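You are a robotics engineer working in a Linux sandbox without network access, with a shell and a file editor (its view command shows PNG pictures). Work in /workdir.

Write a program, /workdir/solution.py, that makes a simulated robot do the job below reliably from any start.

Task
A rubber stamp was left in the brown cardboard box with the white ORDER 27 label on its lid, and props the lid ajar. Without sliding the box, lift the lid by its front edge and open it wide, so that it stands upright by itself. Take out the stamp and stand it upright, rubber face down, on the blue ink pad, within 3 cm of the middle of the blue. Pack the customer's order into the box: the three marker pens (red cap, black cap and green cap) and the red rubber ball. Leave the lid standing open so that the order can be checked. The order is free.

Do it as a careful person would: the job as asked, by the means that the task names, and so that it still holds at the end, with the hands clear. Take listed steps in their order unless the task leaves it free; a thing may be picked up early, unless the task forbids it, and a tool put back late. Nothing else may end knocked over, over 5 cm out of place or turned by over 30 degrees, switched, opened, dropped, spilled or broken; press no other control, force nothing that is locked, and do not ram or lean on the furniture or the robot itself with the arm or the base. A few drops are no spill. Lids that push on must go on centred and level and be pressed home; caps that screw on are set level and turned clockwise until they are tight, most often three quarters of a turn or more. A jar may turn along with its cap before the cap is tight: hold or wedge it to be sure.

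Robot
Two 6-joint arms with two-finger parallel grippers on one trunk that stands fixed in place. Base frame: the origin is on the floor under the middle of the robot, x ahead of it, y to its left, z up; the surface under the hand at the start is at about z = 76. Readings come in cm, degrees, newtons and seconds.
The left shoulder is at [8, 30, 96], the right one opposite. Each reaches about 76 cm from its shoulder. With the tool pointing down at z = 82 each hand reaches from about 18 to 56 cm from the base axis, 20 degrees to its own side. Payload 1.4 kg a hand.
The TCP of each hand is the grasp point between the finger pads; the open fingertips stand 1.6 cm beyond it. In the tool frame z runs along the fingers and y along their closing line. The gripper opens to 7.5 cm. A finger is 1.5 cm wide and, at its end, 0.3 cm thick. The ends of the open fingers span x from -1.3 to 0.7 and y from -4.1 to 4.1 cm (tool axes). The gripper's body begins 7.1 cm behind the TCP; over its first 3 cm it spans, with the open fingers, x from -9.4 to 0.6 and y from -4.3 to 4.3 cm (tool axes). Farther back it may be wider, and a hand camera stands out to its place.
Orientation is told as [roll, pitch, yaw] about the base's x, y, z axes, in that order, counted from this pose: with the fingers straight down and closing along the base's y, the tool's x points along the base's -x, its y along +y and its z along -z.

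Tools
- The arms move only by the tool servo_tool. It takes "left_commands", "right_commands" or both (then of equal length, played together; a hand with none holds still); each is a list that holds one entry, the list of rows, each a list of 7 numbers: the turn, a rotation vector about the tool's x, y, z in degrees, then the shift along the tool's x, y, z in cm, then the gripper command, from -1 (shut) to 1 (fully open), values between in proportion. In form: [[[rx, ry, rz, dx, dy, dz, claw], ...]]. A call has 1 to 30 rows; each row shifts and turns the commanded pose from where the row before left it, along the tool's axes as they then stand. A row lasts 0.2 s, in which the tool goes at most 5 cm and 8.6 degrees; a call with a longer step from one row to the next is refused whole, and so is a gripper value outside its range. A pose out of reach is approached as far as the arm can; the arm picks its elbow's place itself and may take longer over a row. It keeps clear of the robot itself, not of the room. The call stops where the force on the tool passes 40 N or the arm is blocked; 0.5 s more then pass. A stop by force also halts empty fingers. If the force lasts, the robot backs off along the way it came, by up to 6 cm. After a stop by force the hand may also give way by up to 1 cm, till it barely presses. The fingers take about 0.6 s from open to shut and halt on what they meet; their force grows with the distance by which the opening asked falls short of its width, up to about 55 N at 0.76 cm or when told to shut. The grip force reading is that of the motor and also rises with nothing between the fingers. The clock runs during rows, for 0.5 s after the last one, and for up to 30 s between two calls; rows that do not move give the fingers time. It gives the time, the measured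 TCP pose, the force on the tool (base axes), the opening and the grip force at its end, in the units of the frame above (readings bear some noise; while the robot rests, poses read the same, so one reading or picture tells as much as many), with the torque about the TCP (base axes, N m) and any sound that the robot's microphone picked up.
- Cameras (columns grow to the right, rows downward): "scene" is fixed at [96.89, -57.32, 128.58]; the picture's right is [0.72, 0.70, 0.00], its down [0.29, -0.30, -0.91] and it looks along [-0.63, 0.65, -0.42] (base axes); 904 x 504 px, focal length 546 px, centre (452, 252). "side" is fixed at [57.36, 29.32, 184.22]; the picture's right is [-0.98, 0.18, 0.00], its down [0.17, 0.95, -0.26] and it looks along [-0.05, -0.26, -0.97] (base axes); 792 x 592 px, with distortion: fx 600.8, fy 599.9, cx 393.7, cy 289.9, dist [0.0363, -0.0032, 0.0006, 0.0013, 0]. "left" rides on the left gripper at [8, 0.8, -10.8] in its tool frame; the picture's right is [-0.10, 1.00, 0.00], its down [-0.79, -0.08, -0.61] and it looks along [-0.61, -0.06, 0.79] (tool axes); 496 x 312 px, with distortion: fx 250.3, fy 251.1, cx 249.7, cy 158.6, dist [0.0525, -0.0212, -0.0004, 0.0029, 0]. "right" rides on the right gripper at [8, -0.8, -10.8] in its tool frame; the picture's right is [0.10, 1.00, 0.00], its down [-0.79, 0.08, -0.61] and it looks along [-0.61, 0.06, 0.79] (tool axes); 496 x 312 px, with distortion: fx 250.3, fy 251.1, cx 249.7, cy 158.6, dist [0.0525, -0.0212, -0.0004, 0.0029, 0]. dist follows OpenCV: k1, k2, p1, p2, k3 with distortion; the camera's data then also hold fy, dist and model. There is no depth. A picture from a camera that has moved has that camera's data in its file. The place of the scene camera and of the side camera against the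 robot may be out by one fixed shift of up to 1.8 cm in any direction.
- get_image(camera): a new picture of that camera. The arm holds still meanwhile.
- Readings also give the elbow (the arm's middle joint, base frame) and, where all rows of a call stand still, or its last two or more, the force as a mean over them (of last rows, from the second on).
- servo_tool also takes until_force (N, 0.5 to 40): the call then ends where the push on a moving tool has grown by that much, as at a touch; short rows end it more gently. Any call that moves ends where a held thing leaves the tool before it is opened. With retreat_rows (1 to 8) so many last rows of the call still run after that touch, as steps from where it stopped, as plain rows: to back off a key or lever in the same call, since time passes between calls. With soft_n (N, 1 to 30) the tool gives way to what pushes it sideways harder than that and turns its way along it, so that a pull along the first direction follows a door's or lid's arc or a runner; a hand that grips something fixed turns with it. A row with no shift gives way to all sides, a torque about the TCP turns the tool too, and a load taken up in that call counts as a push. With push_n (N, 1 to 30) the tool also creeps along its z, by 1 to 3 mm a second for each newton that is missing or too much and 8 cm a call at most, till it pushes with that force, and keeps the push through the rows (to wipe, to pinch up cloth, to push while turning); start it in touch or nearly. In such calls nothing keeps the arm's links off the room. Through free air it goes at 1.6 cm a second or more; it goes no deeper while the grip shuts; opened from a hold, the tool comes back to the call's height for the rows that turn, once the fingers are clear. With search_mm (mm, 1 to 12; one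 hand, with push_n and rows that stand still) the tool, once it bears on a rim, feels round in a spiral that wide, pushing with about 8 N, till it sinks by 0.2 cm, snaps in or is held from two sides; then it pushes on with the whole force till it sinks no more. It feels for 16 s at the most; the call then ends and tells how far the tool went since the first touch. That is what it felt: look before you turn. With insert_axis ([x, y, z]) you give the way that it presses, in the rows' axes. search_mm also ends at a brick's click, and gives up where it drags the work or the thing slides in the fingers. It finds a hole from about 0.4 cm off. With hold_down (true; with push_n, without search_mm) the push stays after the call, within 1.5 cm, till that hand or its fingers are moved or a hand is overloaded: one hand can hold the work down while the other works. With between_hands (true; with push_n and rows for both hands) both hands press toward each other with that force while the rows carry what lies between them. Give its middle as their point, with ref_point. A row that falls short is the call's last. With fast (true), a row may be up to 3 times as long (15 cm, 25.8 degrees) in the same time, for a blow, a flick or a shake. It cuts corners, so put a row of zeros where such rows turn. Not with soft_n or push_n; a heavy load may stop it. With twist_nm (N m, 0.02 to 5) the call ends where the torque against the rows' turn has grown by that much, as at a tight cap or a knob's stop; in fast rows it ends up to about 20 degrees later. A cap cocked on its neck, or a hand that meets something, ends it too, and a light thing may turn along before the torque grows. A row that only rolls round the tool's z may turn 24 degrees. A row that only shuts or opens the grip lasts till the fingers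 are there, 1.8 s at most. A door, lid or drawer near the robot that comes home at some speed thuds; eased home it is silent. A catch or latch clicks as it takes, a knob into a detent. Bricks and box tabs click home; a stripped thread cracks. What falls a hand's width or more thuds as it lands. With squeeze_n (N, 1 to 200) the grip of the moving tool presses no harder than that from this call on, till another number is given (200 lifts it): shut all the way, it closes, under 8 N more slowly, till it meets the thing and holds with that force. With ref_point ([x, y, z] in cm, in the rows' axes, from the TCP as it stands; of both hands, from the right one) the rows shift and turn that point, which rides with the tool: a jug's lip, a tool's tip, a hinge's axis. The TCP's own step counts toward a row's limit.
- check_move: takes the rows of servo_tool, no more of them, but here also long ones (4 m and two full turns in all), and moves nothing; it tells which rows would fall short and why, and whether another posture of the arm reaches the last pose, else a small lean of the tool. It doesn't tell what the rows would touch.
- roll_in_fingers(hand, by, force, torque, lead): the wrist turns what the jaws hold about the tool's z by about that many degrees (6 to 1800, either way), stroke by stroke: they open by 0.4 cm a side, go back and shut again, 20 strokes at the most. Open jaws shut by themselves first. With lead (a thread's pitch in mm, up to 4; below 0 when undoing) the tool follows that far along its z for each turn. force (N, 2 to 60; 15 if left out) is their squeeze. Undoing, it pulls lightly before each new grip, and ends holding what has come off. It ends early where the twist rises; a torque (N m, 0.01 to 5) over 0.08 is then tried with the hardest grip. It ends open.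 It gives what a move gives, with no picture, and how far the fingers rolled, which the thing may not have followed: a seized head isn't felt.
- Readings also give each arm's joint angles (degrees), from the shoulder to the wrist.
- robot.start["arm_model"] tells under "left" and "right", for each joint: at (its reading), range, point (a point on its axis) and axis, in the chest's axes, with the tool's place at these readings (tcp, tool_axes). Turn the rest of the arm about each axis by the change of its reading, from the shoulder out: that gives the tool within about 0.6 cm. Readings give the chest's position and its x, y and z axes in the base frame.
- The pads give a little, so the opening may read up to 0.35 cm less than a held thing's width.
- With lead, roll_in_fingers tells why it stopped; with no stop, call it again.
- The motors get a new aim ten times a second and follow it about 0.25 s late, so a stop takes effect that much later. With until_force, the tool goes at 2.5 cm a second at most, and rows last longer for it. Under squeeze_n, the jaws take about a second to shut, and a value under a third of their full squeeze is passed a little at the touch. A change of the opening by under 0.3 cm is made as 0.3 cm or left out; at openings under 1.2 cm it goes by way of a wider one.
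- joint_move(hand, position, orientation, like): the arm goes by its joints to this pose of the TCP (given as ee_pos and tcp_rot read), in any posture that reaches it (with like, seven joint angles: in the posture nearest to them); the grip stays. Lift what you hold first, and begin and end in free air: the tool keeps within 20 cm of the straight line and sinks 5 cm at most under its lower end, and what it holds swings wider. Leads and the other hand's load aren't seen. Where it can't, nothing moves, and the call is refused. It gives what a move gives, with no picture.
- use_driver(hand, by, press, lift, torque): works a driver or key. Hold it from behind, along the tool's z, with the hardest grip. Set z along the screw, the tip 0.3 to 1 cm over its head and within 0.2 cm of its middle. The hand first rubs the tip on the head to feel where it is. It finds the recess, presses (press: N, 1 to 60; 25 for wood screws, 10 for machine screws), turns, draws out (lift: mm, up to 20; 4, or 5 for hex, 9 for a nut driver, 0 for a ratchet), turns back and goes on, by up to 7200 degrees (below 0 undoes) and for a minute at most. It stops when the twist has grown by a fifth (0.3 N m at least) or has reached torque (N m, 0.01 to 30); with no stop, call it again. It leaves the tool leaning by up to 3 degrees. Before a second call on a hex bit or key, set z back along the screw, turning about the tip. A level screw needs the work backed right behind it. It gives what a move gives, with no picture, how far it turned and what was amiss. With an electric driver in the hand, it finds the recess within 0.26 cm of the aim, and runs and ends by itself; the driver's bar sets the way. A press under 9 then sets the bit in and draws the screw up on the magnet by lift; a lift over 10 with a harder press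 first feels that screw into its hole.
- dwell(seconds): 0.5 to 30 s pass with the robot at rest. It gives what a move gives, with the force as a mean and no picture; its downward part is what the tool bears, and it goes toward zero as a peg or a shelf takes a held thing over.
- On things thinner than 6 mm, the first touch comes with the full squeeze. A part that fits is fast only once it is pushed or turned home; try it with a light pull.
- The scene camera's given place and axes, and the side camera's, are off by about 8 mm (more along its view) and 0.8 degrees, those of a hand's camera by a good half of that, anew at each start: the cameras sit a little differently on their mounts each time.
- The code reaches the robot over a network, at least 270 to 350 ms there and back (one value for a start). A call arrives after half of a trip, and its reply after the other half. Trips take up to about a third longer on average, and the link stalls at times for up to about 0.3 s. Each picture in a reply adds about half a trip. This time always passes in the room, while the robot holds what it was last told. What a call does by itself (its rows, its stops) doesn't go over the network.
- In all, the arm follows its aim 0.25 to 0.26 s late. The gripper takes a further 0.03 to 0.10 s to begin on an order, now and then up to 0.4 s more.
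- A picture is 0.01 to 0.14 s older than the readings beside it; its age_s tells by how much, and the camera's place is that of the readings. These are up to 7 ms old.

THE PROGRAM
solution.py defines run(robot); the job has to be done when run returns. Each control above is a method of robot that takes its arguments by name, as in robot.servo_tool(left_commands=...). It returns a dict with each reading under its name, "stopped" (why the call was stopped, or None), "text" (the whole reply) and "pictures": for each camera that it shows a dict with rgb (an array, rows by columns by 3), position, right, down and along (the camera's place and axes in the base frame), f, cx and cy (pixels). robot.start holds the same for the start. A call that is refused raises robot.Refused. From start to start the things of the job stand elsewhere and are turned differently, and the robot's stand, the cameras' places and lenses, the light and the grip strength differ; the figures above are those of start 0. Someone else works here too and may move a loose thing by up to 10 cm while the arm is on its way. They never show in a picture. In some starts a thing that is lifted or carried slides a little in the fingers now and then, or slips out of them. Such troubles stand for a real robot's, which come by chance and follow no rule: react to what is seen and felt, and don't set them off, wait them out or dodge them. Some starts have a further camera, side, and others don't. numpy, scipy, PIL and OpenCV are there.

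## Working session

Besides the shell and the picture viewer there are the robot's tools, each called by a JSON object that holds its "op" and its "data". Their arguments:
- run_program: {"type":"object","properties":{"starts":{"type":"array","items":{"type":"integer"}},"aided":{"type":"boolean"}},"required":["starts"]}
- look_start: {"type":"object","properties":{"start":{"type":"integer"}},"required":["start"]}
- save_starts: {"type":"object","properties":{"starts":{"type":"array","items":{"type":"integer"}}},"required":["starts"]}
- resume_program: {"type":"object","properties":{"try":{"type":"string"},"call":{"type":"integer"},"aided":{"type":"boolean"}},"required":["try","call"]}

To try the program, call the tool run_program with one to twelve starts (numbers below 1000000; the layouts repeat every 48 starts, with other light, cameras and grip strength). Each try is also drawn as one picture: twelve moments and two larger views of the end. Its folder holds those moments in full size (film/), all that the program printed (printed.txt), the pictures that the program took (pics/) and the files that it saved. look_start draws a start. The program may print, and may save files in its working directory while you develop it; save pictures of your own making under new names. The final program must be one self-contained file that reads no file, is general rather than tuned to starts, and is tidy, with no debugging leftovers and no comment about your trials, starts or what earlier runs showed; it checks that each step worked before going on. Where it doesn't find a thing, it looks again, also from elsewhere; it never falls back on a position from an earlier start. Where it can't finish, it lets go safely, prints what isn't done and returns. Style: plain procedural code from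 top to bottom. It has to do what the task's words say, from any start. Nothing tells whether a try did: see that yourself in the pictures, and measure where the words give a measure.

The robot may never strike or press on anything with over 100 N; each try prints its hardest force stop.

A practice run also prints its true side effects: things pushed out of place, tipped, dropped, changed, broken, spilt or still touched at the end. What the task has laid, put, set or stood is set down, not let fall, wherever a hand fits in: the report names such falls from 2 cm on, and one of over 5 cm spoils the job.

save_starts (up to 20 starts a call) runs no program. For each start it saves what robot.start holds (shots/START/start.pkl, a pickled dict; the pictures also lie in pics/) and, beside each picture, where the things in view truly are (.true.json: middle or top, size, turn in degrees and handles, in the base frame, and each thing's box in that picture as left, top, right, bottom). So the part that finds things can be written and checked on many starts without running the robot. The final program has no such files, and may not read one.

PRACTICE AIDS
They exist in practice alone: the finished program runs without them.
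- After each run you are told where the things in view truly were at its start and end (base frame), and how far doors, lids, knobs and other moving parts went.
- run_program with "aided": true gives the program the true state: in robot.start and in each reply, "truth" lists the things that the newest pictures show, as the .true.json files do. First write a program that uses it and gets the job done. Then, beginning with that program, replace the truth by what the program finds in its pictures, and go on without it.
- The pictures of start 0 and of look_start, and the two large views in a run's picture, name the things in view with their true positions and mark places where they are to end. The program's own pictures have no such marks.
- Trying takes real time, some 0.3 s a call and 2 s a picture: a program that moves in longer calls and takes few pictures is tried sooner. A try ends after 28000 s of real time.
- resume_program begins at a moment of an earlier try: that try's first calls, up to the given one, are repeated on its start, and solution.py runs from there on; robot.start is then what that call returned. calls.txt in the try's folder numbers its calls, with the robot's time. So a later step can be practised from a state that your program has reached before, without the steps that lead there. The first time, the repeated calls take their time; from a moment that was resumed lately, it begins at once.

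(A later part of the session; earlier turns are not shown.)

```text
truly, at the end (base frame, cm): box lid middle [77.2, -10.0, 87.8], turned to 94.4 degrees (shut 0.0, open 98.0); rubber stamp middle [37.8, 34.2, 81.3], turned -89.0 degrees; ink pad top [38.0, 34.5, 77.4], turned -68.0 degrees; marker pen middle [57.0, -11.1, 77.1], turned 1.0 degrees; order box tray top [60.0, -10.0, 76.2], turned 0.0 degrees; marker pen middle [58.7, -14.7, 77.1], turned -176.0 degrees; marker pen middle [57.2, -7.7, 77.1], turned -4.0 degrees; rubber ball middle [58.6, -4.2, 78.4], turned 58.0 degrees; ink pad middle [41.4, 35.9, 76.8], turned -68.0 degrees; box lid middle [46.9, -64.4, 93.6], turned to -0.0 degrees (shut 0.0, open 98.0); box lid middle [47.1, -65.3, 100.1], turned to -0.0 degrees (shut 0.0, open 98.0); box lid middle [47.0, -65.3, 87.2], turned to -0.0 degrees (shut 0.0, open 98.0); takeaway box middle [46.5, -65.8, 104.6], turned 177.0 degrees; box lid middle [46.8, -65.8, 106.5], turned to -0.0 degrees (shut 0.0, open 98.0); box lid middle [46.6, -63.4, 112.9], turned to -0.0 degrees (shut 0.0, open 98.0); order box middle [59.9, -10.0, 78.9], turned 0.0 degrees
truly, parts that move: box lid turns from 0 (shut) to 98 (open) degrees: 7.7 at the start, 7.7 to 94.8 on the way, 94.4 at the end; lid right flap turns from 73 (shut) to 0 (open) degrees: 0 at the start, 0 to 0 on the way, 0 at the end; lid right flap turns from 73 (shut) to 0 (open) degrees: 0 at the start, 0 to 0 on the way, 0 at the end; lid right back tab turns from 88 (shut) to 0 (open) degrees: 0 at the start, 0 to 0 on the way, 0 at the end; lid right corner tab turns from 85 (shut) to 0 (open) degrees: 0 at the start, 0 to 0 on the way, 0 at the end; lid right corner tab turns from 85 (shut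) to 0 (open) degrees: 0 at the start, 0 to 0 on the way, 0 at the end; box lid turns from 0 (shut) to 98 (open) degrees: -0 at the start, -0 to -0 on the way, -0 at the end; box lid turns from 0 (shut) to 98 (open) degrees: -0 at the start, -0 to -0 on the way, -0 at the end
The lid stands open, the stamp is on the pad and the order is packed.

start 160: the program ran to its end; ended at 664 s after 239 calls; force stops 0; side effects: none; picture: runs/033_start160/film.png
truly, at the start (base frame, cm): box lid middle [60.3, -5.0, 82.3], turned to 7.7 degrees (shut 0.0, open 98.0); ink pad top [44.1, 36.8, 77.4], turned 24.0 degrees; marker pen middle [42.0, 17.0, 76.9], turned 0.0 degrees; marker pen middle [52.0, 19.0, 76.9], turned -115.0 degrees; marker pen middle [46.0, -25.0, 76.9], turned 0.0 degrees; rubber ball middle [42.4, 24.2, 78.2], turned -125.0 degrees; ink pad middle [42.6, 40.1, 76.8], turned 24.0 degrees; lid right flap middle [62.8, 30.9, 76.1], turned to 0.0 degrees (shut 73.0, open 0.0); lid right flap middle [63.3, 30.4, 76.3], turned to 0.0 degrees (shut 73.0, open 0.0); lid right corner tab middle [62.7, 17.3, 76.1], turned to 0.0 degrees (shut 85.0, open 0.0); lid right corner tab middle [63.3, 16.8, 76.3], turned to 0.0 degrees (shut 85.0, open 0.0); box lid middle [46.9, -59.4, 93.6], turned to -0.0 degrees (shut 0.0, open 98.0); lid right back tab middle [63.4, 45.2, 76.3], turned to 0.0 degrees (shut 88.0, open 0.0); lid right back tab middle [63.1, 45.7, 76.1], turned to 0.0 degrees (shut 88.0, open 0.0); box lid middle [47.0, -60.3, 87.2], turned to -0.0 degrees (shut 0.0, open 98.0); box lid middle [47.2, -59.6, 80.8], turned to -0.0 degrees (shut 0.0, open 98.0)
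truly, at the end (base frame, cm): box lid middle [77.6, -5.0, 87.6], turned to 96.5 degrees (shut 0.0, open 98.0); rubber stamp middle [43.7, 37.0, 81.3], turned 12.0 degrees; ink pad top [44.1, 36.8, 77.4], turned 24.0 degrees; marker pen middle [58.3, -6.4, 77.1], turned -1.0 degrees; marker pen middle [60.3, -9.7, 77.1], turned -177.0 degrees; marker pen middle [57.6, -2.8, 77.1], turned -2.0 degrees; rubber ball middle [57.7, 1.6, 78.4], turned -137.0 degrees; ink pad middle [42.6, 40.1, 76.8], turned 24.0 degrees; box lid middle [46.9, -59.4, 93.6], turned to -0.0 degrees (shut 0.0, open 98.0); box lid middle [47.1, -60.3, 100.1], turned to -0.0 degrees (shut 0.0, open 98.0); box lid middle [47.0, -60.3, 87.2], turned to -0.0 degrees (shut 0.0, open 98.0); box lid middle [46.8, -60.8, 106.5], turned to -0.0 degrees (shut 0.0, open 98.0); box lid middle [46.6, -58.4, 112.9], turned to -0.0 degrees (shut 0.0, open 98.0); box lid middle [47.2, -59.6, 80.8], turned to -0.0 degrees (shut 0.0, open 98.0); takeaway box middle [46.4, -57.7, 117.5], turned 177.0 degrees; box lid middle [46.8, -57.7, 119.4], turned to -0.0 degrees (shut 0.0, open 98.0)
truly, parts that move: box lid turns from 0 (shut) to 98 (open) degrees: 7.7 at the start, 7.7 to 96.8 on the way, 96.5 at the end; lid right flap turns from 73 (shut) to 0 (open) degrees: 0 at the start, 0 to 0 on the way, 0 at the end; lid right flap turns from 73 (shut) to 0 (open) degrees: 0 at the start, 0 to 0 on the way, 0 at the end; lid right corner tab turns from 85 (shut) to 0 (open) degrees: 0 at the start, 0 to 0 on the way, 0 at the end; lid right corner tab turns from 85 (shut) to 0 (open) degrees: 0 at the start, 0 to 0 on the way, 0 at the end; box lid turns from 0 (shut) to 98 (open) degrees: -0 at the start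, -0 to -0 on the way, -0 at the end; lid right back tab turns from 88 (shut) to 0 (open) degrees: 0 at the start, 0 to 0 on the way, 0 at the end; lid right back tab turns from 88 (shut) to 0 (open) degrees: 0 at the start, 0 to 0 on the way, 0 at the end
The lid stands open, the stamp is on the pad and the order is packed.

start 161: the program ran to its end; ended at 594 s after 222 calls; force stops 0; side effects: none; picture: runs/033_start161/film.png
truly, at the start (base frame, cm): box lid middle [60.3, -10.0, 82.3], turned to 7.7 degrees (shut 0.0, open 98.0); ink pad top [47.7, 45.5, 77.4], turned -161.0 degrees; marker pen middle [42.0, 12.0, 76.9], turned 0.0 degrees; marker pen middle [52.0, 14.0, 76.9], turned -115.0 degrees; marker pen middle [46.0, -30.0, 76.9], turned 0.0 degrees; rubber ball middle [43.4, 20.8, 78.2], turned 179.0 degrees; ink pad middle [48.9, 42.1, 76.8], turned -161.0 degrees; lid right flap middle [62.8, 25.9, 76.1], turned to 0.0 degrees (shut 73.0, open 0.0); lid right flap middle [63.3, 25.4, 76.3], turned to 0.0 degrees (shut 73.0, open 0.0); lid right back tab middle [63.4, 40.2, 76.3], turned to 0.0 degrees (shut 88.0, open 0.0); lid right back tab middle [63.1, 40.7, 76.1], turned to 0.0 degrees (shut 88.0, open 0.0); order box middle [59.9, -10.0, 78.9], turned 0.0 degrees; lid right corner tab middle [62.7, 12.3, 76.1], turned to 0.0 degrees (shut 85.0, open 0.0); lid right corner tab middle [63.3, 11.8, 76.3], turned to 0.0 degrees (shut 85.0, open 0.0); box lid middle [46.9, -64.4, 93.6], turned to -0.0 degrees (shut 0.0, open 98.0); box lid middle [47.0, -65.3, 87.2], turned to -0.0 degrees (shut 0.0, open 98.0)
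truly, at the end (base frame, cm): box lid middle [77.9, -10.0, 87.4], turned to 97.8 degrees (shut 0.0, open 98.0); rubber stamp middle [47.7, 45.8, 81.3], turned 7.0 degrees; ink pad top [47.7, 45.5, 77.4], turned -161.0 degrees; marker pen middle [57.9, -11.4, 77.1], turned -2.0 degrees; order box tray top [60.0, -10.0, 76.2], turned 0.0 degrees; marker pen middle [58.6, -14.5, 77.1], turned -176.0 degrees; marker pen middle [58.0, -7.9, 77.1], turned -3.0 degrees; rubber ball middle [58.7, -4.0, 78.4], turned -174.0 degrees; ink pad middle [48.9, 42.1, 76.8], turned -161.0 degrees; box lid middle [46.9, -64.4, 93.6], turned to -0.0 degrees (shut 0.0, open 98.0); box lid middle [47.1, -65.3, 100.1], turned to -0.0 degrees (shut 0.0, open 98.0); takeaway box middle [46.6, -64.4, 91.8], turned 177.0 degrees; takeaway box middle [46.7, -65.3, 98.2], turned 176.0 degrees; takeaway box middle [46.3, -63.4, 111.1], turned 176.0 degrees; box lid middle [47.0, -65.3, 87.2], turned to -0.0 degrees (shut 0.0, open 98.0); box lid middle [46.6, -63.4, 112.9], turned to -0.0 degrees (shut 0.0, open 98.0)
truly, parts that move: box lid turns from 0 (shut) to 98 (open) degrees: 7.7 at the start, 7.7 to 97.9 on the way, 97.8 at the end; lid right flap turns from 73 (shut) to 0 (open) degrees: 0 at the start, 0 to 0 on the way, 0 at the end; lid right flap turns from 73 (shut) to 0 (open) degrees: 0 at the start, 0 to 0 on the way, 0 at the end; lid right back tab turns from 88 (shut) to 0 (open) degrees: 0 at the start, 0 to 0 on the way, 0 at the end; lid right back tab turns from 88 (shut) to 0 (open) degrees: 0 at the start, 0 to 0 on the way, 0 at the end; lid right corner tab turns from 85 (shut) to 0 (open) degrees: 0 at the start, 0 to 0 on the way, 0 at the end; lid right corner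 tab turns from 85 (shut) to 0 (open) degrees: 0 at the start, 0 to 0 on the way, 0 at the end; box lid turns from 0 (shut) to 98 (open) degrees: -0 at the start, -0 to -0 on the way, -0 at the end
The lid stands open, the stamp is on the pad and the order is packed.

start 162: the program ran to its end; ended at 750 s after 275 calls; force stops 0; side effects: none; picture: runs/033_start162/film.png
truly, at the start (base frame, cm): box lid middle [65.3, -10.0, 82.3], turned to 7.7 degrees (shut 0.0, open 98.0); ink pad top [55.6, 38.9, 77.4], turned 124.0 degrees; marker pen middle [47.0, 12.0, 76.9], turned 0.0 degrees; marker pen middle [57.0, 14.0, 76.9], turned -115.0 degrees; marker pen middle [51.0, -30.0, 76.9], turned 0.0 degrees; rubber ball middle [44.0, 18.0, 78.2], turned 47.0 degrees; ink pad middle [52.6, 36.9, 76.8], turned 124.0 degrees; lid right flap middle [67.8, 25.9, 76.1], turned to 0.0 degrees (shut 73.0, open 0.0); lid right flap middle [68.3, 25.4, 76.3], turned to 0.0 degrees (shut 73.0, open 0.0); order box middle [64.9, -10.0, 78.9], turned 0.0 degrees; lid right back tab middle [68.1, 40.7, 76.1], turned to 0.0 degrees (shut 88.0, open 0.0); lid right back tab middle [68.4, 40.2, 76.3], turned to 0.0 degrees (shut 88.0, open 0.0); lid right corner tab middle [67.7, 12.3, 76.1], turned to 0.0 degrees (shut 85.0, open 0.0); lid right corner tab middle [68.3, 11.8, 76.3], turned to 0.0 degrees (shut 85.0, open 0.0); box lid middle [51.9, -64.4, 93.6], turned to -0.0 degrees (shut 0.0, open 98.0); box lid middle [52.0, -65.3, 87.2], turned to -0.0 degrees (shut 0.0, open 98.0)
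truly, at the end (base frame, cm): box lid middle [82.4, -9.9, 87.7], turned to 95.1 degrees (shut 0.0, open 98.0); rubber stamp middle [55.8, 38.9, 81.3], turned -60.0 degrees; ink pad top [55.6, 38.9, 77.4], turned 124.0 degrees; marker pen middle [62.8, -11.3, 77.0], turned 0.0 degrees; order box tray top [65.1, -9.9, 76.2], turned 0.0 degrees; marker pen middle [62.5, -14.7, 77.1], turned -175.0 degrees; marker pen middle [63.5, -8.1, 77.1], turned -1.0 degrees; rubber ball middle [58.7, -3.7, 78.4], turned 30.0 degrees; ink pad middle [52.6, 36.9, 76.8], turned 124.0 degrees; box lid middle [51.9, -64.4, 93.6], turned to -0.0 degrees (shut 0.0, open 98.0); box lid middle [52.1, -65.3, 100.1], turned to -0.0 degrees (shut 0.0, open 98.0); box lid middle [52.0, -65.3, 87.2], turned to -0.0 degrees (shut 0.0, open 98.0); box lid middle [51.6, -63.4, 112.9], turned to -0.0 degrees (shut 0.0, open 98.0); box lid middle [51.8, -65.8, 106.5], turned to -0.0 degrees (shut 0.0, open 98.0); box lid middle [52.2, -64.6, 80.8], turned to -0.0 degrees (shut 0.0, open 98.0); box lid middle [51.8, -62.7, 119.4], turned to -0.0 degrees (shut 0.0, open 98.0)
truly, parts that move: box lid turns from 0 (shut) to 98 (open) degrees: 7.7 at the start, 7.7 to 7.7 on the way, 7.7 at the end; lid right flap turns from 73 (shut) to 0 (open) degrees: 0 at the start, 0 to 0 on the way, 0 at the end; lid right flap turns from 73 (shut) to 0 (open) degrees: 0 at the start, 0 to 0 on the way, 0 at the end; lid right back tab turns from 88 (shut) to 0 (open) degrees: 0 at the start, 0 to 0 on the way, 0 at the end; lid right back tab turns from 88 (shut) to 0 (open) degrees: 0 at the start, 0 to 0 on the way, 0 at the end; lid right corner tab turns from 85 (shut) to 0 (open) degrees: 0 at the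 start, 0 to 0 on the way, 0 at the end; lid right corner tab turns from 85 (shut) to 0 (open) degrees: 0 at the start, 0 to 0 on the way, 0 at the end; box lid turns from 0 (shut) to 98 (open) degrees: -0 at the start, -0 to -0 on the way, -0 at the end
The lid stands open, the stamp is on the pad and the order is packed.

start 163: the program ran to its end; ended at 576 s after 223 calls; force stops 0; side effects: none; picture: runs/033_start163/film.png
truly, at the start (base frame, cm): box lid middle [55.3, -10.0, 82.3], turned to 7.7 degrees (shut 0.0, open 98.0); ink pad top [49.9, 37.7, 77.5], turned 34.0 degrees; marker pen middle [37.0, 12.0, 76.9], turned 0.0 degrees; marker pen middle [47.0, 14.0, 76.9], turned -115.0 degrees; marker pen middle [41.0, -30.0, 76.9], turned 0.0 degrees; rubber ball middle [29.9, 19.2, 78.2], turned -26.0 degrees; ink pad middle [47.9, 40.7, 76.9], turned 34.0 degrees; lid right flap middle [57.8, 25.9, 76.1], turned to -0.0 degrees (shut 73.0, open 0.0); lid right flap middle [58.3, 25.4, 76.3], turned to -0.0 degrees (shut 73.0, open 0.0); lid right back tab middle [58.4, 40.2, 76.3], turned to 0.0 degrees (shut 88.0, open 0.0); lid right back tab middle [58.1, 40.7, 76.1], turned to 0.0 degrees (shut 88.0, open 0.0); order box middle [54.9, -10.0, 78.9], turned 0.0 degrees; lid right corner tab middle [57.7, 12.3, 76.1], turned to 0.0 degrees (shut 85.0, open 0.0); lid right corner tab middle [58.3, 11.8, 76.3], turned to 0.0 degrees (shut 85.0, open 0.0); tray right flap middle [59.0, 56.0, 76.3], turned to 0.0 degrees (shut 90.0, open 0.0); tray right flap middle [58.8, 56.5, 76.1], turned to 0.0 degrees (shut 90.0, open 0.0)
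truly, at the end (base frame, cm): box lid middle [72.8, -10.0, 87.5], turned to 96.9 degrees (shut 0.0, open 98.0); rubber stamp middle [50.0, 37.7, 81.4], turned 26.0 degrees; ink pad top [49.9, 37.7, 77.5], turned 34.0 degrees; marker pen middle [55.8, -14.8, 77.1], turned -1.0 degrees; order box tray top [55.0, -10.0, 76.2], turned 0.0 degrees; marker pen middle [53.9, -10.9, 77.1], turned -179.0 degrees; marker pen middle [56.2, -8.1, 77.1], turned 1.0 degrees; rubber ball middle [52.3, -4.0, 78.4], turned -58.0 degrees; ink pad middle [47.9, 40.7, 76.9], turned 34.0 degrees; box lid middle [41.9, -64.4, 93.6], turned to -0.0 degrees (shut 0.0, open 98.0); box lid middle [42.1, -65.3, 100.1], turned to -0.0 degrees (shut 0.0, open 98.0); box lid middle [42.0, -65.3, 87.2], turned to -0.0 degrees (shut 0.0, open 98.0); takeaway box middle [41.5, -65.8, 104.6], turned 177.0 degrees; box lid middle [41.6, -63.4, 112.9], turned to -0.0 degrees (shut 0.0, open 98.0); box lid middle [41.8, -65.8, 106.5], turned to -0.0 degrees (shut 0.0, open 98.0); order box middle [55.0, -10.0, 78.9], turned 0.0 degrees
truly, parts that move: box lid turns from 0 (shut) to 98 (open) degrees: 7.7 at the start, 7.7 to 97.4 on the way, 96.9 at the end; lid right flap turns from 73 (shut) to 0 (open) degrees: -0 at the start, -0 to -0 on the way, -0 at the end; lid right flap turns from 73 (shut) to 0 (open) degrees: -0 at the start, -0 to -0 on the way, -0 at the end; lid right back tab turns from 88 (shut) to 0 (open) degrees: 0 at the start, 0 to 0 on the way, 0 at the end; lid right back tab turns from 88 (shut) to 0 (open) degrees: 0 at the start, 0 to 0 on the way, 0 at the end; lid right corner tab turns from 85 (shut) to 0 (open) degrees: 0 at the start, 0 to 0 on the way, 0 at the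 end; lid right corner tab turns from 85 (shut) to 0 (open) degrees: 0 at the start, 0 to 0 on the way, 0 at the end; tray right flap turns from 90 (shut) to 0 (open) degrees: 0 at the start, 0 to 0 on the way, -0 at the end
The lid stands open, the stamp is on the pad and the order is packed.

start 164: the program ran to its end; ended at 667 s after 244 calls; force stops 0; side effects: none; picture: runs/033_start164/film.png
truly, at the start (base frame, cm): box lid middle [65.3, -5.0, 82.3], turned to 7.7 degrees (shut 0.0, open 98.0); ink pad top [55.3, 36.8, 77.4], turned 85.0 degrees; marker pen middle [47.0, 17.0, 76.9], turned 0.0 degrees; marker pen middle [57.0, 19.0, 76.9], turned -115.0 degrees; marker pen middle [51.0, -25.0, 76.9], turned 0.0 degrees; rubber ball middle [42.1, 25.9, 78.2], turned -61.0 degrees; ink pad middle [51.7, 37.1, 76.8], turned 85.0 degrees; lid right flap middle [67.8, 30.9, 76.1], turned to 0.0 degrees (shut 73.0, open 0.0); lid right flap middle [68.3, 30.4, 76.3], turned to 0.0 degrees (shut 73.0, open 0.0); box lid middle [51.9, -59.4, 93.6], turned to -0.0 degrees (shut 0.0, open 98.0); box lid middle [52.0, -60.3, 87.2], turned to -0.0 degrees (shut 0.0, open 98.0); box lid middle [52.2, -59.6, 80.8], turned to -0.0 degrees (shut 0.0, open 98.0); lid right corner tab middle [67.7, 17.3, 76.1], turned to 0.0 degrees (shut 85.0, open 0.0); lid right corner tab middle [68.3, 16.8, 76.3], turned to 0.0 degrees (shut 85.0, open 0.0); takeaway box middle [51.8, -59.6, 78.9], turned 176.0 degrees; lid right back tab middle [68.4, 45.2, 76.3], turned to 0.0 degrees (shut 88.0, open 0.0)
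truly, at the end (base frame, cm): box lid middle [82.6, -4.8, 87.7], turned to 94.9 degrees (shut 0.0, open 98.0); rubber stamp middle [55.6, 36.7, 81.3], turned -93.0 degrees; ink pad top [55.3, 36.8, 77.4], turned 85.0 degrees; marker pen middle [63.2, -6.5, 77.1], turned 1.0 degrees; order box tray top [65.2, -5.0, 76.2], turned 1.0 degrees; marker pen middle [62.1, -2.8, 77.1], turned 177.0 degrees; marker pen middle [62.4, -9.8, 77.1], turned -3.0 degrees; rubber ball middle [63.6, 0.5, 78.4], turned -83.0 degrees; ink pad middle [51.7, 37.1, 76.8], turned 85.0 degrees; box lid middle [51.9, -59.4, 93.6], turned to -0.0 degrees (shut 0.0, open 98.0); box lid middle [52.1, -60.3, 100.1], turned to -0.0 degrees (shut 0.0, open 98.0); box lid middle [52.0, -60.3, 87.2], turned to -0.0 degrees (shut 0.0, open 98.0); box lid middle [51.8, -60.8, 106.5], turned to -0.0 degrees (shut 0.0, open 98.0); takeaway box middle [51.5, -60.8, 104.6], turned 177.0 degrees; box lid middle [51.6, -58.4, 112.9], turned to -0.0 degrees (shut 0.0, open 98.0); box lid middle [52.2, -59.6, 80.8], turned to -0.0 degrees (shut 0.0, open 98.0)
truly, parts that move: box lid turns from 0 (shut) to 98 (open) degrees: 7.7 at the start, 7.7 to 7.7 on the way, 7.7 at the end; lid right flap turns from 73 (shut) to 0 (open) degrees: 0 at the start, 0 to 0 on the way, 0 at the end; lid right flap turns from 73 (shut) to 0 (open) degrees: 0 at the start, 0 to 0 on the way, 0 at the end; box lid turns from 0 (shut) to 98 (open) degrees: -0 at the start, -0 to -0 on the way, -0 at the end; box lid turns from 0 (shut) to 98 (open) degrees: -0 at the start, -0 to -0 on the way, -0 at the end; box lid turns from 0 (shut) to 98 (open) degrees: -0 at the start, -0 to -0 on the way, -0 at the end; lid right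 corner tab turns from 85 (shut) to 0 (open) degrees: 0 at the start, 0 to 0 on the way, 0 at the end; lid right corner tab turns from 85 (shut) to 0 (open) degrees: 0 at the start, 0 to 0 on the way, 0 at the end
The lid stands open, the stamp is on the pad and the order is packed.

start 165: the program ran to its end; ended at 860 s after 323 calls; force stops 0; side effects: none; picture: runs/033_start165/film.png
truly, at the start (base frame, cm): box lid middle [65.3, -10.0, 82.3], turned to 7.7 degrees (shut 0.0, open 98.0); ink pad top [57.5, 41.0, 77.4], turned 140.0 degrees; marker pen middle [47.0, 12.0, 76.9], turned 0.0 degrees; marker pen middle [57.0, 14.0, 76.9], turned -115.0 degrees; marker pen middle [51.0, -30.0, 76.9], turned 0.0 degrees; rubber ball middle [40.4, 29.8, 78.2], turned 79.0 degrees; ink pad middle [55.2, 38.2, 76.8], turned 140.0 degrees; lid right flap middle [67.8, 25.9, 76.1], turned to 0.0 degrees (shut 73.0, open 0.0); lid right flap middle [68.3, 25.4, 76.3], turned to 0.0 degrees (shut 73.0, open 0.0); order box middle [64.9, -10.0, 78.9], turned 0.0 degrees; lid right back tab middle [68.1, 40.7, 76.1], turned to 0.0 degrees (shut 88.0, open 0.0); lid right back tab middle [68.4, 40.2, 76.3], turned to 0.0 degrees (shut 88.0, open 0.0); lid right corner tab middle [67.7, 12.3, 76.1], turned to 0.0 degrees (shut 85.0, open 0.0); lid right corner tab middle [68.3, 11.8, 76.3], turned to 0.0 degrees (shut 85.0, open 0.0); box lid middle [51.9, -64.4, 93.6], turned to -0.0 degrees (shut 0.0, open 98.0); box lid middle [52.0, -65.3, 87.2], turned to -0.0 degrees (shut 0.0, open 98.0)
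truly, at the end (base frame, cm): box lid middle [82.3, -9.9, 87.8], turned to 93.9 degrees (shut 0.0, open 98.0); rubber stamp middle [57.6, 41.3, 81.3], turned -43.0 degrees; ink pad top [57.5, 41.0, 77.4], turned 140.0 degrees; marker pen middle [62.2, -14.8, 77.1], turned -1.0 degrees; order box tray top [65.1, -10.0, 76.2], turned 0.0 degrees; marker pen middle [62.4, -11.1, 77.1], turned 180.0 degrees; marker pen middle [62.6, -8.1, 77.2], turned 0.0 degrees; rubber ball middle [63.8, -3.8, 78.4], turned 67.0 degrees; ink pad middle [55.2, 38.2, 76.8], turned 140.0 degrees; box lid middle [51.9, -64.4, 93.6], turned to -0.0 degrees (shut 0.0, open 98.0); box lid middle [52.1, -65.3, 100.1], turned to -0.0 degrees (shut 0.0, open 98.0); takeaway box middle [51.6, -64.4, 91.8], turned 177.0 degrees; takeaway box middle [51.7, -65.3, 98.2], turned 176.0 degrees; takeaway box middle [51.3, -63.4, 111.1], turned 176.0 degrees; box lid middle [52.0, -65.3, 87.2], turned to -0.0 degrees (shut 0.0, open 98.0); box lid middle [51.6, -63.4, 112.9], turned to -0.0 degrees (shut 0.0, open 98.0)
truly, parts that move: box lid turns from 0 (shut) to 98 (open) degrees: 7.7 at the start, 7.7 to 7.7 on the way, 7.7 at the end; lid right flap turns from 73 (shut) to 0 (open) degrees: 0 at the start, 0 to 0 on the way, 0 at the end; lid right flap turns from 73 (shut) to 0 (open) degrees: 0 at the start, 0 to 0 on the way, 0 at the end; lid right back tab turns from 88 (shut) to 0 (open) degrees: 0 at the start, 0 to 0 on the way, 0 at the end; lid right back tab turns from 88 (shut) to 0 (open) degrees: 0 at the start, 0 to 0 on the way, 0 at the end; lid right corner tab turns from 85 (shut) to 0 (open) degrees: 0 at the start, 0 to 0 on the way, 0 at the end; lid right corner tab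 turns from 85 (shut) to 0 (open) degrees: 0 at the start, 0 to 0 on the way, 0 at the end; box lid turns from 0 (shut) to 98 (open) degrees: -0 at the start, -0 to -0 on the way, -0 at the end
Setback: a move was stopped: stopped in row 10 (left hand): the held thing left the tool; the commanded pose is now the measured one
Setback: a move was stopped: stopped in row 5 (right hand): the held thing left the tool; the commanded pose is now the measured one
The lid stands open, the stamp is on the pad and the order is packed.

start 166: the program ran to its end; ended at 545 s after 208 calls; force stops 0; side effects: none; picture: runs/033_start166/film.png
truly, at the start (base frame, cm): box lid middle [55.3, -10.0, 82.3], turned to 7.7 degrees (shut 0.0, open 98.0); ink pad top [44.4, 32.4, 77.4], turned 54.0 degrees; marker pen middle [37.0, 12.0, 76.9], turned 0.0 degrees; marker pen middle [47.0, 14.0, 76.9], turned -115.0 degrees; marker pen middle [41.0, -30.0, 76.9], turned 0.0 degrees; rubber ball middle [30.6, 20.1, 78.2], turned 115.0 degrees; ink pad middle [41.5, 34.5, 76.8], turned 54.0 degrees; lid right flap middle [57.8, 25.9, 76.1], turned to 0.0 degrees (shut 73.0, open 0.0); lid right flap middle [58.3, 25.4, 76.3], turned to 0.0 degrees (shut 73.0, open 0.0); lid right back tab middle [58.4, 40.2, 76.3], turned to 0.0 degrees (shut 88.0, open 0.0); lid right back tab middle [58.1, 40.7, 76.1], turned to 0.0 degrees (shut 88.0, open 0.0); order box middle [54.9, -10.0, 78.9], turned 0.0 degrees; lid right corner tab middle [57.7, 12.3, 76.1], turned to 0.0 degrees (shut 85.0, open 0.0); lid right corner tab middle [58.3, 11.8, 76.3], turned to 0.0 degrees (shut 85.0, open 0.0); tray right flap middle [59.0, 56.0, 76.3], turned to -0.0 degrees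 (shut 90.0, open 0.0); tray right flap middle [58.8, 56.5, 76.1], turned to 0.0 degrees (shut 90.0, open 0.0)
truly, at the end (base frame, cm): box lid middle [72.6, -10.0, 87.6], turned to 96.5 degrees (shut 0.0, open 98.0); rubber stamp middle [44.6, 31.9, 81.3], turned -122.0 degrees; ink pad top [44.4, 32.4, 77.4], turned 54.0 degrees; marker pen middle [55.3, -14.7, 77.1], turned 0.0 degrees; order box tray top [55.0, -10.0, 76.2], turned 0.0 degrees; marker pen middle [52.4, -10.7, 77.1], turned 179.0 degrees; marker pen middle [55.0, -7.8, 77.1], turned 6.0 degrees; rubber ball middle [51.3, -4.1, 78.4], turned 84.0 degrees; ink pad middle [41.5, 34.5, 76.8], turned 54.0 degrees; box lid middle [41.9, -64.4, 93.6], turned to -0.0 degrees (shut 0.0, open 98.0); box lid middle [42.1, -65.3, 100.1], turned to -0.0 degrees (shut 0.0, open 98.0); takeaway box middle [41.6, -64.4, 91.8], turned 177.0 degrees; box lid middle [41.6, -63.4, 112.9], turned to -0.0 degrees (shut 0.0, open 98.0); box lid middle [41.8, -65.8, 106.5], turned to -0.0 degrees (shut 0.0, open 98.0); box lid middle [42.0, -65.3, 87.2], turned to -0.0 degrees (shut 0.0, open 98.0); takeaway box middle [41.4, -62.7, 117.5], turned 177.0 degrees
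truly, parts that move: box lid turns from 0 (shut) to 98 (open) degrees: 7.7 at the start, 7.7 to 97.2 on the way, 96.5 at the end; lid right flap turns from 73 (shut) to 0 (open) degrees: 0 at the start, 0 to 0 on the way, 0 at the end; lid right flap turns from 73 (shut) to 0 (open) degrees: 0 at the start, 0 to 0 on the way, 0 at the end; lid right back tab turns from 88 (shut) to 0 (open) degrees: 0 at the start, 0 to 0 on the way, 0 at the end; lid right back tab turns from 88 (shut) to 0 (open) degrees: 0 at the start, 0 to 0 on the way, 0 at the end; lid right corner tab turns from 85 (shut) to 0 (open) degrees: 0 at the start, 0 to 0 on the way, 0 at the end; lid right corner tab turns from 85 (shut) to 0 (open) degrees: 0 at the start, 0 to 0 on the way, 0 at the end; tray right flap turns from 90 (shut) to 0 (open) degrees: -0 at the start, -0 to -0 on the way, -0 at the end
The lid stands open, the stamp is on the pad and the order is packed.

start 167: the program ran to its end; ended at 699 s after 263 calls; force stops 0; side effects: none; picture: runs/033_start167/film.png
truly, at the start (base frame, cm): box lid middle [65.3, -10.0, 82.3], turned to 7.7 degrees (shut 0.0, open 98.0); ink pad top [51.3, 38.1, 77.4], turned 124.0 degrees; marker pen middle [47.0, 12.0, 76.9], turned 0.0 degrees; marker pen middle [57.0, 14.0, 76.9], turned -115.0 degrees; marker pen middle [51.0, -30.0, 76.9], turned 0.0 degrees; rubber ball middle [45.4, 22.1, 78.2], turned 39.0 degrees; ink pad middle [48.3, 36.1, 76.8], turned 124.0 degrees; lid right flap middle [67.8, 25.9, 76.1], turned to 0.0 degrees (shut 73.0, open 0.0); lid right flap middle [68.3, 25.4, 76.3], turned to 0.0 degrees (shut 73.0, open 0.0); order box middle [64.9, -10.0, 78.9], turned 0.0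 degrees; lid right back tab middle [68.1, 40.7, 76.1], turned to 0.0 degrees (shut 88.0, open 0.0); lid right back tab middle [68.4, 40.2, 76.3], turned to 0.0 degrees (shut 88.0, open 0.0); lid right corner tab middle [67.7, 12.3, 76.1], turned to 0.0 degrees (shut 85.0, open 0.0); lid right corner tab middle [68.3, 11.8, 76.3], turned to 0.0 degrees (shut 85.0, open 0.0); box lid middle [51.9, -64.4, 93.6], turned to -0.0 degrees (shut 0.0, open 98.0); takeaway box middle [51.6, -64.4, 91.8], turned 177.0 degrees
truly, at the end (base frame, cm): box lid middle [81.5, -10.0, 88.1], turned to 91.1 degrees (shut 0.0, open 98.0); rubber stamp middle [51.5, 38.4, 81.3], turned -57.0 degrees; ink pad top [51.3, 38.1, 77.4], turned 124.0 degrees; marker pen middle [64.0, -11.1, 77.1], turned 0.0 degrees; order box tray top [65.0, -10.0, 76.2], turned 0.0 degrees; marker pen middle [62.4, -14.6, 77.0], turned -177.0 degrees; marker pen middle [62.3, -8.0, 77.1], turned -2.0 degrees; rubber ball middle [65.3, -3.7, 78.4], turned 30.0 degrees; ink pad middle [48.3, 36.1, 76.8], turned 124.0 degrees; box lid middle [51.9, -64.4, 93.6], turned to -0.0 degrees (shut 0.0, open 98.0); box lid middle [52.1, -65.3, 100.1], turned to -0.0 degrees (shut 0.0, open 98.0); takeaway box middle [51.6, -64.4, 91.8], turned 177.0 degrees; takeaway box middle [51.7, -65.3, 98.2], turned 176.0 degrees; takeaway box middle [51.3, -63.4, 111.1], turned 176.0 degrees; box lid middle [52.0, -65.3, 87.2], turned to -0.0 degrees (shut 0.0, open 98.0); box lid middle [51.6, -63.4, 112.9], turned to -0.0 degrees (shut 0.0, open 98.0)
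truly, parts that move: box lid turns from 0 (shut) to 98 (open) degrees: 7.7 at the start, 7.7 to 91.2 on the way, 91.1 at the end; lid right flap turns from 73 (shut) to 0 (open) degrees: 0 at the start, 0 to 0 on the way, 0 at the end; lid right flap turns from 73 (shut) to 0 (open) degrees: 0 at the start, 0 to 0 on the way, 0 at the end; lid right back tab turns from 88 (shut) to 0 (open) degrees: 0 at the start, 0 to 0 on the way, 0 at the end; lid right back tab turns from 88 (shut) to 0 (open) degrees: 0 at the start, 0 to 0 on the way, 0 at the end; lid right corner tab turns from 85 (shut) to 0 (open) degrees: 0 at the start, 0 to 0 on the way, 0 at the end; lid right corner tab turns from 85 (shut) to 0 (open) degrees: 0 at the start, 0 to 0 on the way, 0 at the end; box lid turns from 0 (shut) to 98 (open) degrees: -0 at the start, -0 to -0 on the way, -0 at the end
The lid stands open, the stamp is on the pad and the order is packed.
```

View /workdir/runs/033_start158/film.png

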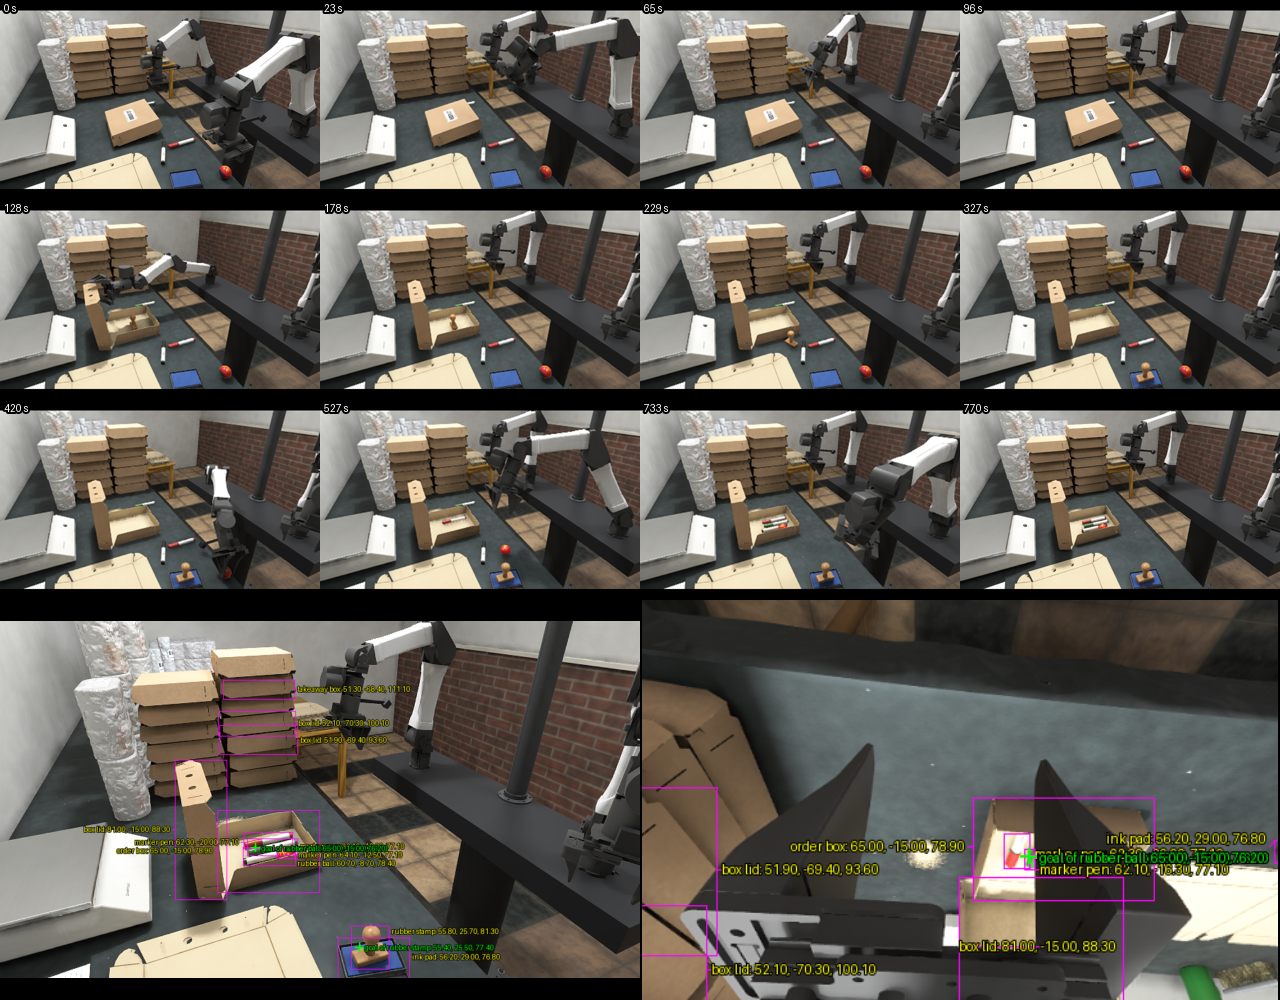

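View /workdir/runs/033_start165/film.png

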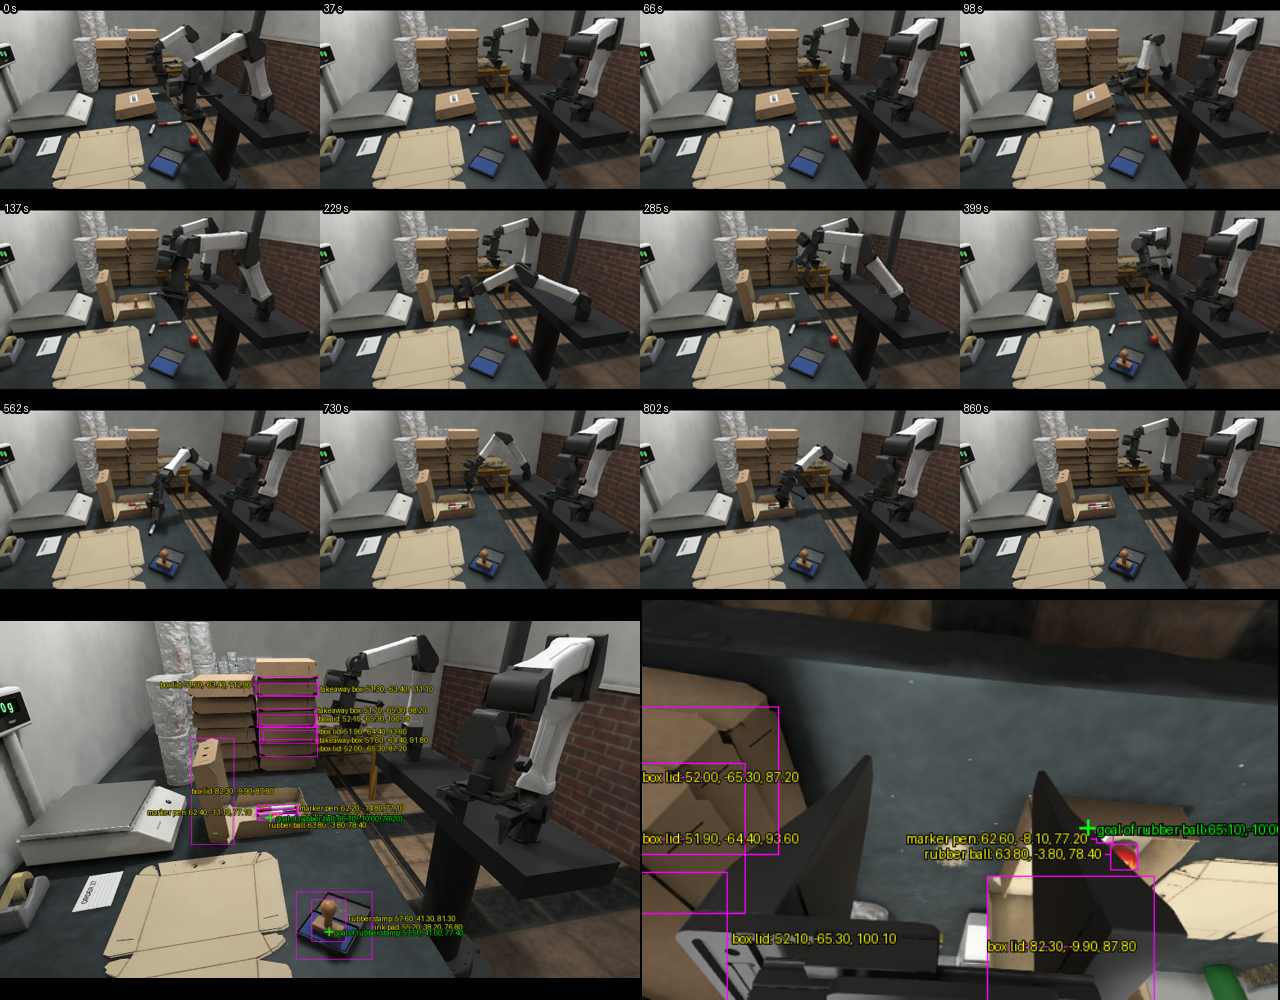

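```bash
cd /workdir; cp solution.py dev/solution_033.py; ls runs/033_start158; cat runs/033_start158/calls.txt | cut -c1-170 | sed -n 50,200p
```

```text
calls.txt
film
film.png
pics
printed.txt
solution.py
50 139.3 s servo_tool
51 143.0 s servo_tool
52 143.3 s get_image
53 143.8 s get_image
54 144.2 s get_image
55 149.2 s servo_tool
56 154.3 s servo_tool
57 154.6 s get_image
58 160.9 s servo_tool
59 165.5 s servo_tool
60 165.8 s get_image
61 170.4 s servo_tool
62 170.7 s get_image
63 178.1 s servo_tool
64 186.3 s servo_tool
65 186.6 s get_image
66 192.1 s servo_tool
67 192.4 s get_image
68 197.1 s servo_tool
69 199.3 s servo_tool
70 203.1 s servo_tool
71 203.4 s get_image
72 208.9 s servo_tool
73 209.2 s get_image
74 212.2 s servo_tool
75 213.4 s servo_tool
76 215.3 s servo_tool
77 216.5 s servo_tool
78 217.7 s servo_tool
79 219.1 s servo_tool
80 220.4 s dwell
81 223.7 s servo_tool
82 228.5 s servo_tool
83 235.2 s servo_tool
84 235.5 s get_image
85 241.7 s servo_tool
86 242.0 s get_image
87 247.2 s servo_tool
88 247.5 s get_image
89 258.3 s servo_tool
90 259.3 s servo_tool
91 265.5 s servo_tool
92 265.8 s get_image
93 271.9 s servo_tool
94 272.1 s get_image
95 277.7 s servo_tool
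96 280.0 s servo_tool
97 282.6 s servo_tool
98 282.8 s get_image
99 289.5 s servo_tool
100 289.8 s get_image
101 293.4 s servo_tool
102 294.5 s servo_tool
103 295.5 s servo_tool
104 297.5 s servo_tool
105 298.7 s servo_tool
106 299.9 s servo_tool
107 301.1 s servo_tool
108 302.5 s servo_tool
109 303.8 s dwell
110 307.0 s servo_tool
111 308.7 s servo_tool
112 312.2 s servo_tool
113 312.5 s get_image
114 318.9 s servo_tool
115 319.2 s get_image
116 326.7 s servo_tool
117 342.4 s servo_tool
118 349.2 s servo_tool
119 350.6 s servo_tool
120 350.9 s get_image
121 355.6 s servo_tool
122 355.9 s get_image
123 359.3 s servo_tool
124 360.4 s servo_tool
125 360.7 s get_image
126 362.6 s dwell
127 366.6 s servo_tool
128 367.9 s dwell
129 369.3 s servo_tool
130 375.5 s servo_tool
131 378.0 s servo_tool
132 378.3 s get_image
133 381.5 s servo_tool
134 397.3 s servo_tool
135 404.2 s servo_tool
136 404.5 s get_image
137 408.7 s servo_tool
138 409.0 s get_image
139 412.4 s servo_tool
140 412.6 s get_image
141 415.8 s servo_tool
142 420.5 s servo_tool
143 421.8 s dwell
144 422.1 s get_image
145 427.2 s servo_tool
146 427.5 s get_image
147 430.1 s servo_tool
148 431.3 s servo_tool
149 433.3 s servo_tool
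150 434.7 s servo_tool
151 436.0 s dwell
152 438.8 s servo_tool
153 442.2 s servo_tool
154 443.5 s dwell
155 444.9 s servo_tool
156 449.9 s servo_tool
157 454.2 s servo_tool
158 454.5 s get_image
159 460.2 s servo_tool
160 463.0 s servo_tool
161 468.7 s servo_tool
162 469.0 s get_image
163 475.5 s servo_tool
164 475.8 s get_image
165 479.8 s servo_tool
166 480.1 s get_image
167 483.7 s servo_tool
168 484.7 s servo_tool
169 485.7 s servo_tool
170 488.1 s servo_tool
171 490.8 s servo_tool
172 491.0 s get_image
173 497.2 s servo_tool
174 497.6 s get_image
175 498.2 s get_image
176 502.5 s servo_tool
177 504.3 s servo_tool
178 505.7 s servo_tool
179 507.1 s dwell
180 511.3 s servo_tool
181 513.1 s servo_tool
182 516.2 s servo_tool
183 516.5 s get_image
184 520.8 s servo_tool
185 526.9 s servo_tool
186 527.2 s get_image
187 534.0 s servo_tool
188 552.5 s servo_tool
189 552.9 s get_image
190 557.5 s servo_tool
191 557.8 s get_image
192 561.1 s servo_tool
193 561.5 s get_image
194 564.7 s servo_tool
195 566.1 s servo_tool
196 568.4 s servo_tool
197 570.9 s servo_tool
198 571.2 s get_image
199 577.9 s servo_tool
200 578.3 s get_image
```

```bash
cd /workdir; for r in 029_start206 032_start261; do echo == $r; grep -n -B14 -A6 TROUBLE runs/$r/out.txt | cut -c1-200; done; grep -l "out of reach" runs/0[23]*/out.txt runs/0[23]*/printed.txt
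```

```text
== 029_start206
65-[113 329s] down [0.06 0.05 0.  ]
66-[119 340s] find pad left (([54.8 25.9 77.4]) 166 ([1.56 0.82 0.92 0.76]))
67-[119 340s] find ball left (([40.1 29.8 78.2]) 0 ([1.74 1.   1.   1.  ]))
68-[119 340s] find stamp left (([55.2 26.1 83.6]) -20 ([1.74 1.   1.   1.  ]))
69-[121 346s] find pad left (([54.6 25.5 77.4]) 166 ([1.68 0.68 0.99 0.76]))
70-[121 346s] find pad left (([54.6 25.5 77.4]) 166 ([1.68 0.68 0.99 0.76]))
71-[121 346s] find ball left (([40.2 29.7 78.2]) 0 ([1.74 1.   1.   1.  ]))
72-[121 346s] find stamp left (([55.  25.7 83.6]) -18 ([1.75 0.96 1.   1.  ]))
73-[122 353s] plan ball right tray 13.02 7.0 tilt 53.18
74-[126 381s] find ball right (([40.2 30.3 78.2]) -1 ([1.74 1.   1.   1.  ]))
75-[128 387s] find ball right (([41.2 31.2 78.2]) -5 ([1.74 1.   1.   1.  ]))
76-[131 392s] find ball right (([41.  31.8 78.2]) -9 ([1.73 1.   0.99 1.  ]))
77-[132 395s] at [ 0.05 -0.11  0.  ]
78-[133 399s] closed 4.05 16.7 tips 0.58
79:[133 399s] TROUBLE see_to a pose is out of reach of the right arm
80-[135 400s] grip ball 4.05 [-0.8 -0.2  0. ] [1.37 0.5  0.99 1.  ] [1.23 0.46 0.74 1.  ]
81-[135 400s] place ball bench 6.59 [-47.11 -28.44  29.03   2.14] tilt 37.5
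82-[137 406s] grip ball 4.05 [-0.6 -0.2  0. ] [1.38 0.5  1.   1.  ] [1.11 0.5  0.46 1.  ]
83-[137 406s] place ball bench 7.63 [  3.65 -28.88  15.52   2.14] tilt 18.46
84-[139 411s] grip ball 4.05 [0. 0. 0.] [1.38 0.5  1.   1.  ] [1.38 0.5  1.   1.  ]
85-[141 416s] down [ 0.08 -0.15 -0.38]
== 032_start261
49-[93 307s] sank 0.47
50-[94 308s] sank 0.03
51-[100 320s] find pad left (([55.7 40.8 77.4]) 139 ([1.66 0.75 1.   0.76]))
52-[100 320s] find ball left (([38.6 29.7 78.2]) 5 ([1.84 0.71 1.   1.  ]))
53-[100 320s] find stamp left (([55.9 40.7 83.6]) -42 ([1.74 1.   1.   1.  ]))
54-[102 329s] find ball left (([38.8 29.5 78.2]) 6 ([1.74 1.   1.   1.  ]))
55-[102 329s] find red pen left (([45.4 11.8 76.9]) -2 ([1.74 1.   1.   1.  ]))
56-[102 329s] find stamp left (([55.8 40.2 83.6]) -47 ([1.8  0.62 0.99 0.79]))
57-[103 339s] plan ball right tray 12.6 7.0 tilt 50.41
58-[106 363s] find ball right (([39.  30.3 78.2]) 5 ([1.74 1.   1.   1.  ]))
59-[108 369s] find ball right (([40.3 31.  78.2]) 3 ([1.72 1.   0.98 1.  ]))
60-[110 373s] find ball right (([40.1 31.2 78.2]) 9 ([1.62 1.   0.88 1.  ]))
61-[111 377s] at [-0.11 -0.19 -0.06]
62-[112 380s] closed 4.12 18.5 tips 0.54
63:[112 380s] TROUBLE see_to a pose is out of reach of the right arm
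64-[114 381s] grip ball 4.12 [-0.4 -0.4  0. ] [1.38 0.5  1.   1.  ] [1.16 0.54 0.55 1.  ]
65-[114 381s] place ball bench 7.39 [-27.45 -29.01  13.05   2.13] tilt 21.94
66-[116 387s] grip ball 4.12 [0.2 0.  0. ] [1.4  0.54 1.   1.  ] [1.38 0.5  1.   1.  ]
67-[118 392s] down [-0.26 -0.03  0.24]
68-[127 413s] find pad left (([55.8 40.7 77.4]) 136 ([1.57 0.79 0.91 0.76]))
69-[127 413s] find stamp left (([56.1 40.7 83.6]) 133 ([1.7 1.  1.  1. ]))
runs/029_start206/out.txt
runs/032_start261/out.txt
runs/029_start206/printed.txt
runs/032_start261/printed.txt
runs/033_start158/printed.txt
```

```bash
cd /workdir; cat dev/t34.py; cat dev/build.sh; ls dev | head -100
```

```text
exec(open('/workdir/dev/replay.py').read())
import sys
R=Run(sys.argv[1]); a,b=map(int,sys.argv[2].split('-')); h=sys.argv[3]; ims=[]
for i in range(a,b+1):
    n,k,o=R.L[i-1]; tr=[(t['name'],t.get('centre',t.get('middle')),t.get('tilt',t.get('tipped',''))) for t in o.get('truth') or [] if 'stamp' in t['name']]
    print(i,n,o.get(h+'_ee_pos'),o.get(h+'_tcp_rot'),o.get(h+'_width'),o.get(h+'_wrist_force'),tr if n=='get_image' else '',[l for l in o['text'].split('\n') if 'sound' in l.lower()])
    if n=='get_image':
        c=R.cam(i); ims.append(label(c['rgb'][:,:,::-1].astype(np.uint8).copy(),i))
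sheet(ims,2)
cd /workdir; cat src/*.py dev/hooks.py > solution.py; python3 -m py_compile solution.py && rm -rf __pycache__
D.pkl
base0.py
bench.py
build.sh
closed.pkl
crop.py
e1.py
e2.py
e3.py
e4.py
ed.py
err.pkl
err.py
err2.py
final.sh
fing.py
fing2.py
fitbox.py
fixedT.pkl
geo.py
geo2.py
grid.py
hooks.py
lay.py
lib.py
m.png
m1.png
mont.py
pics.py
replay.py
solution_023.py
solution_033.py
stage.py
sum.sh
t1.py
t10.py
t11.py
t12.py
t13.py
t14.py
t15.py
t16.py
t17.py
t18.py
t19.py
t2.py
t20.py
t21.py
t22.py
t23.py
t3.py
t30.py
t31.py
t32.py
t33.py
t34.py
t4.py
t5.py
t6.py
t7.py
t8.py
t9.py
t_box.py
t_hook.py
t_plan.py
trace.py
view.py
vis0.py
```

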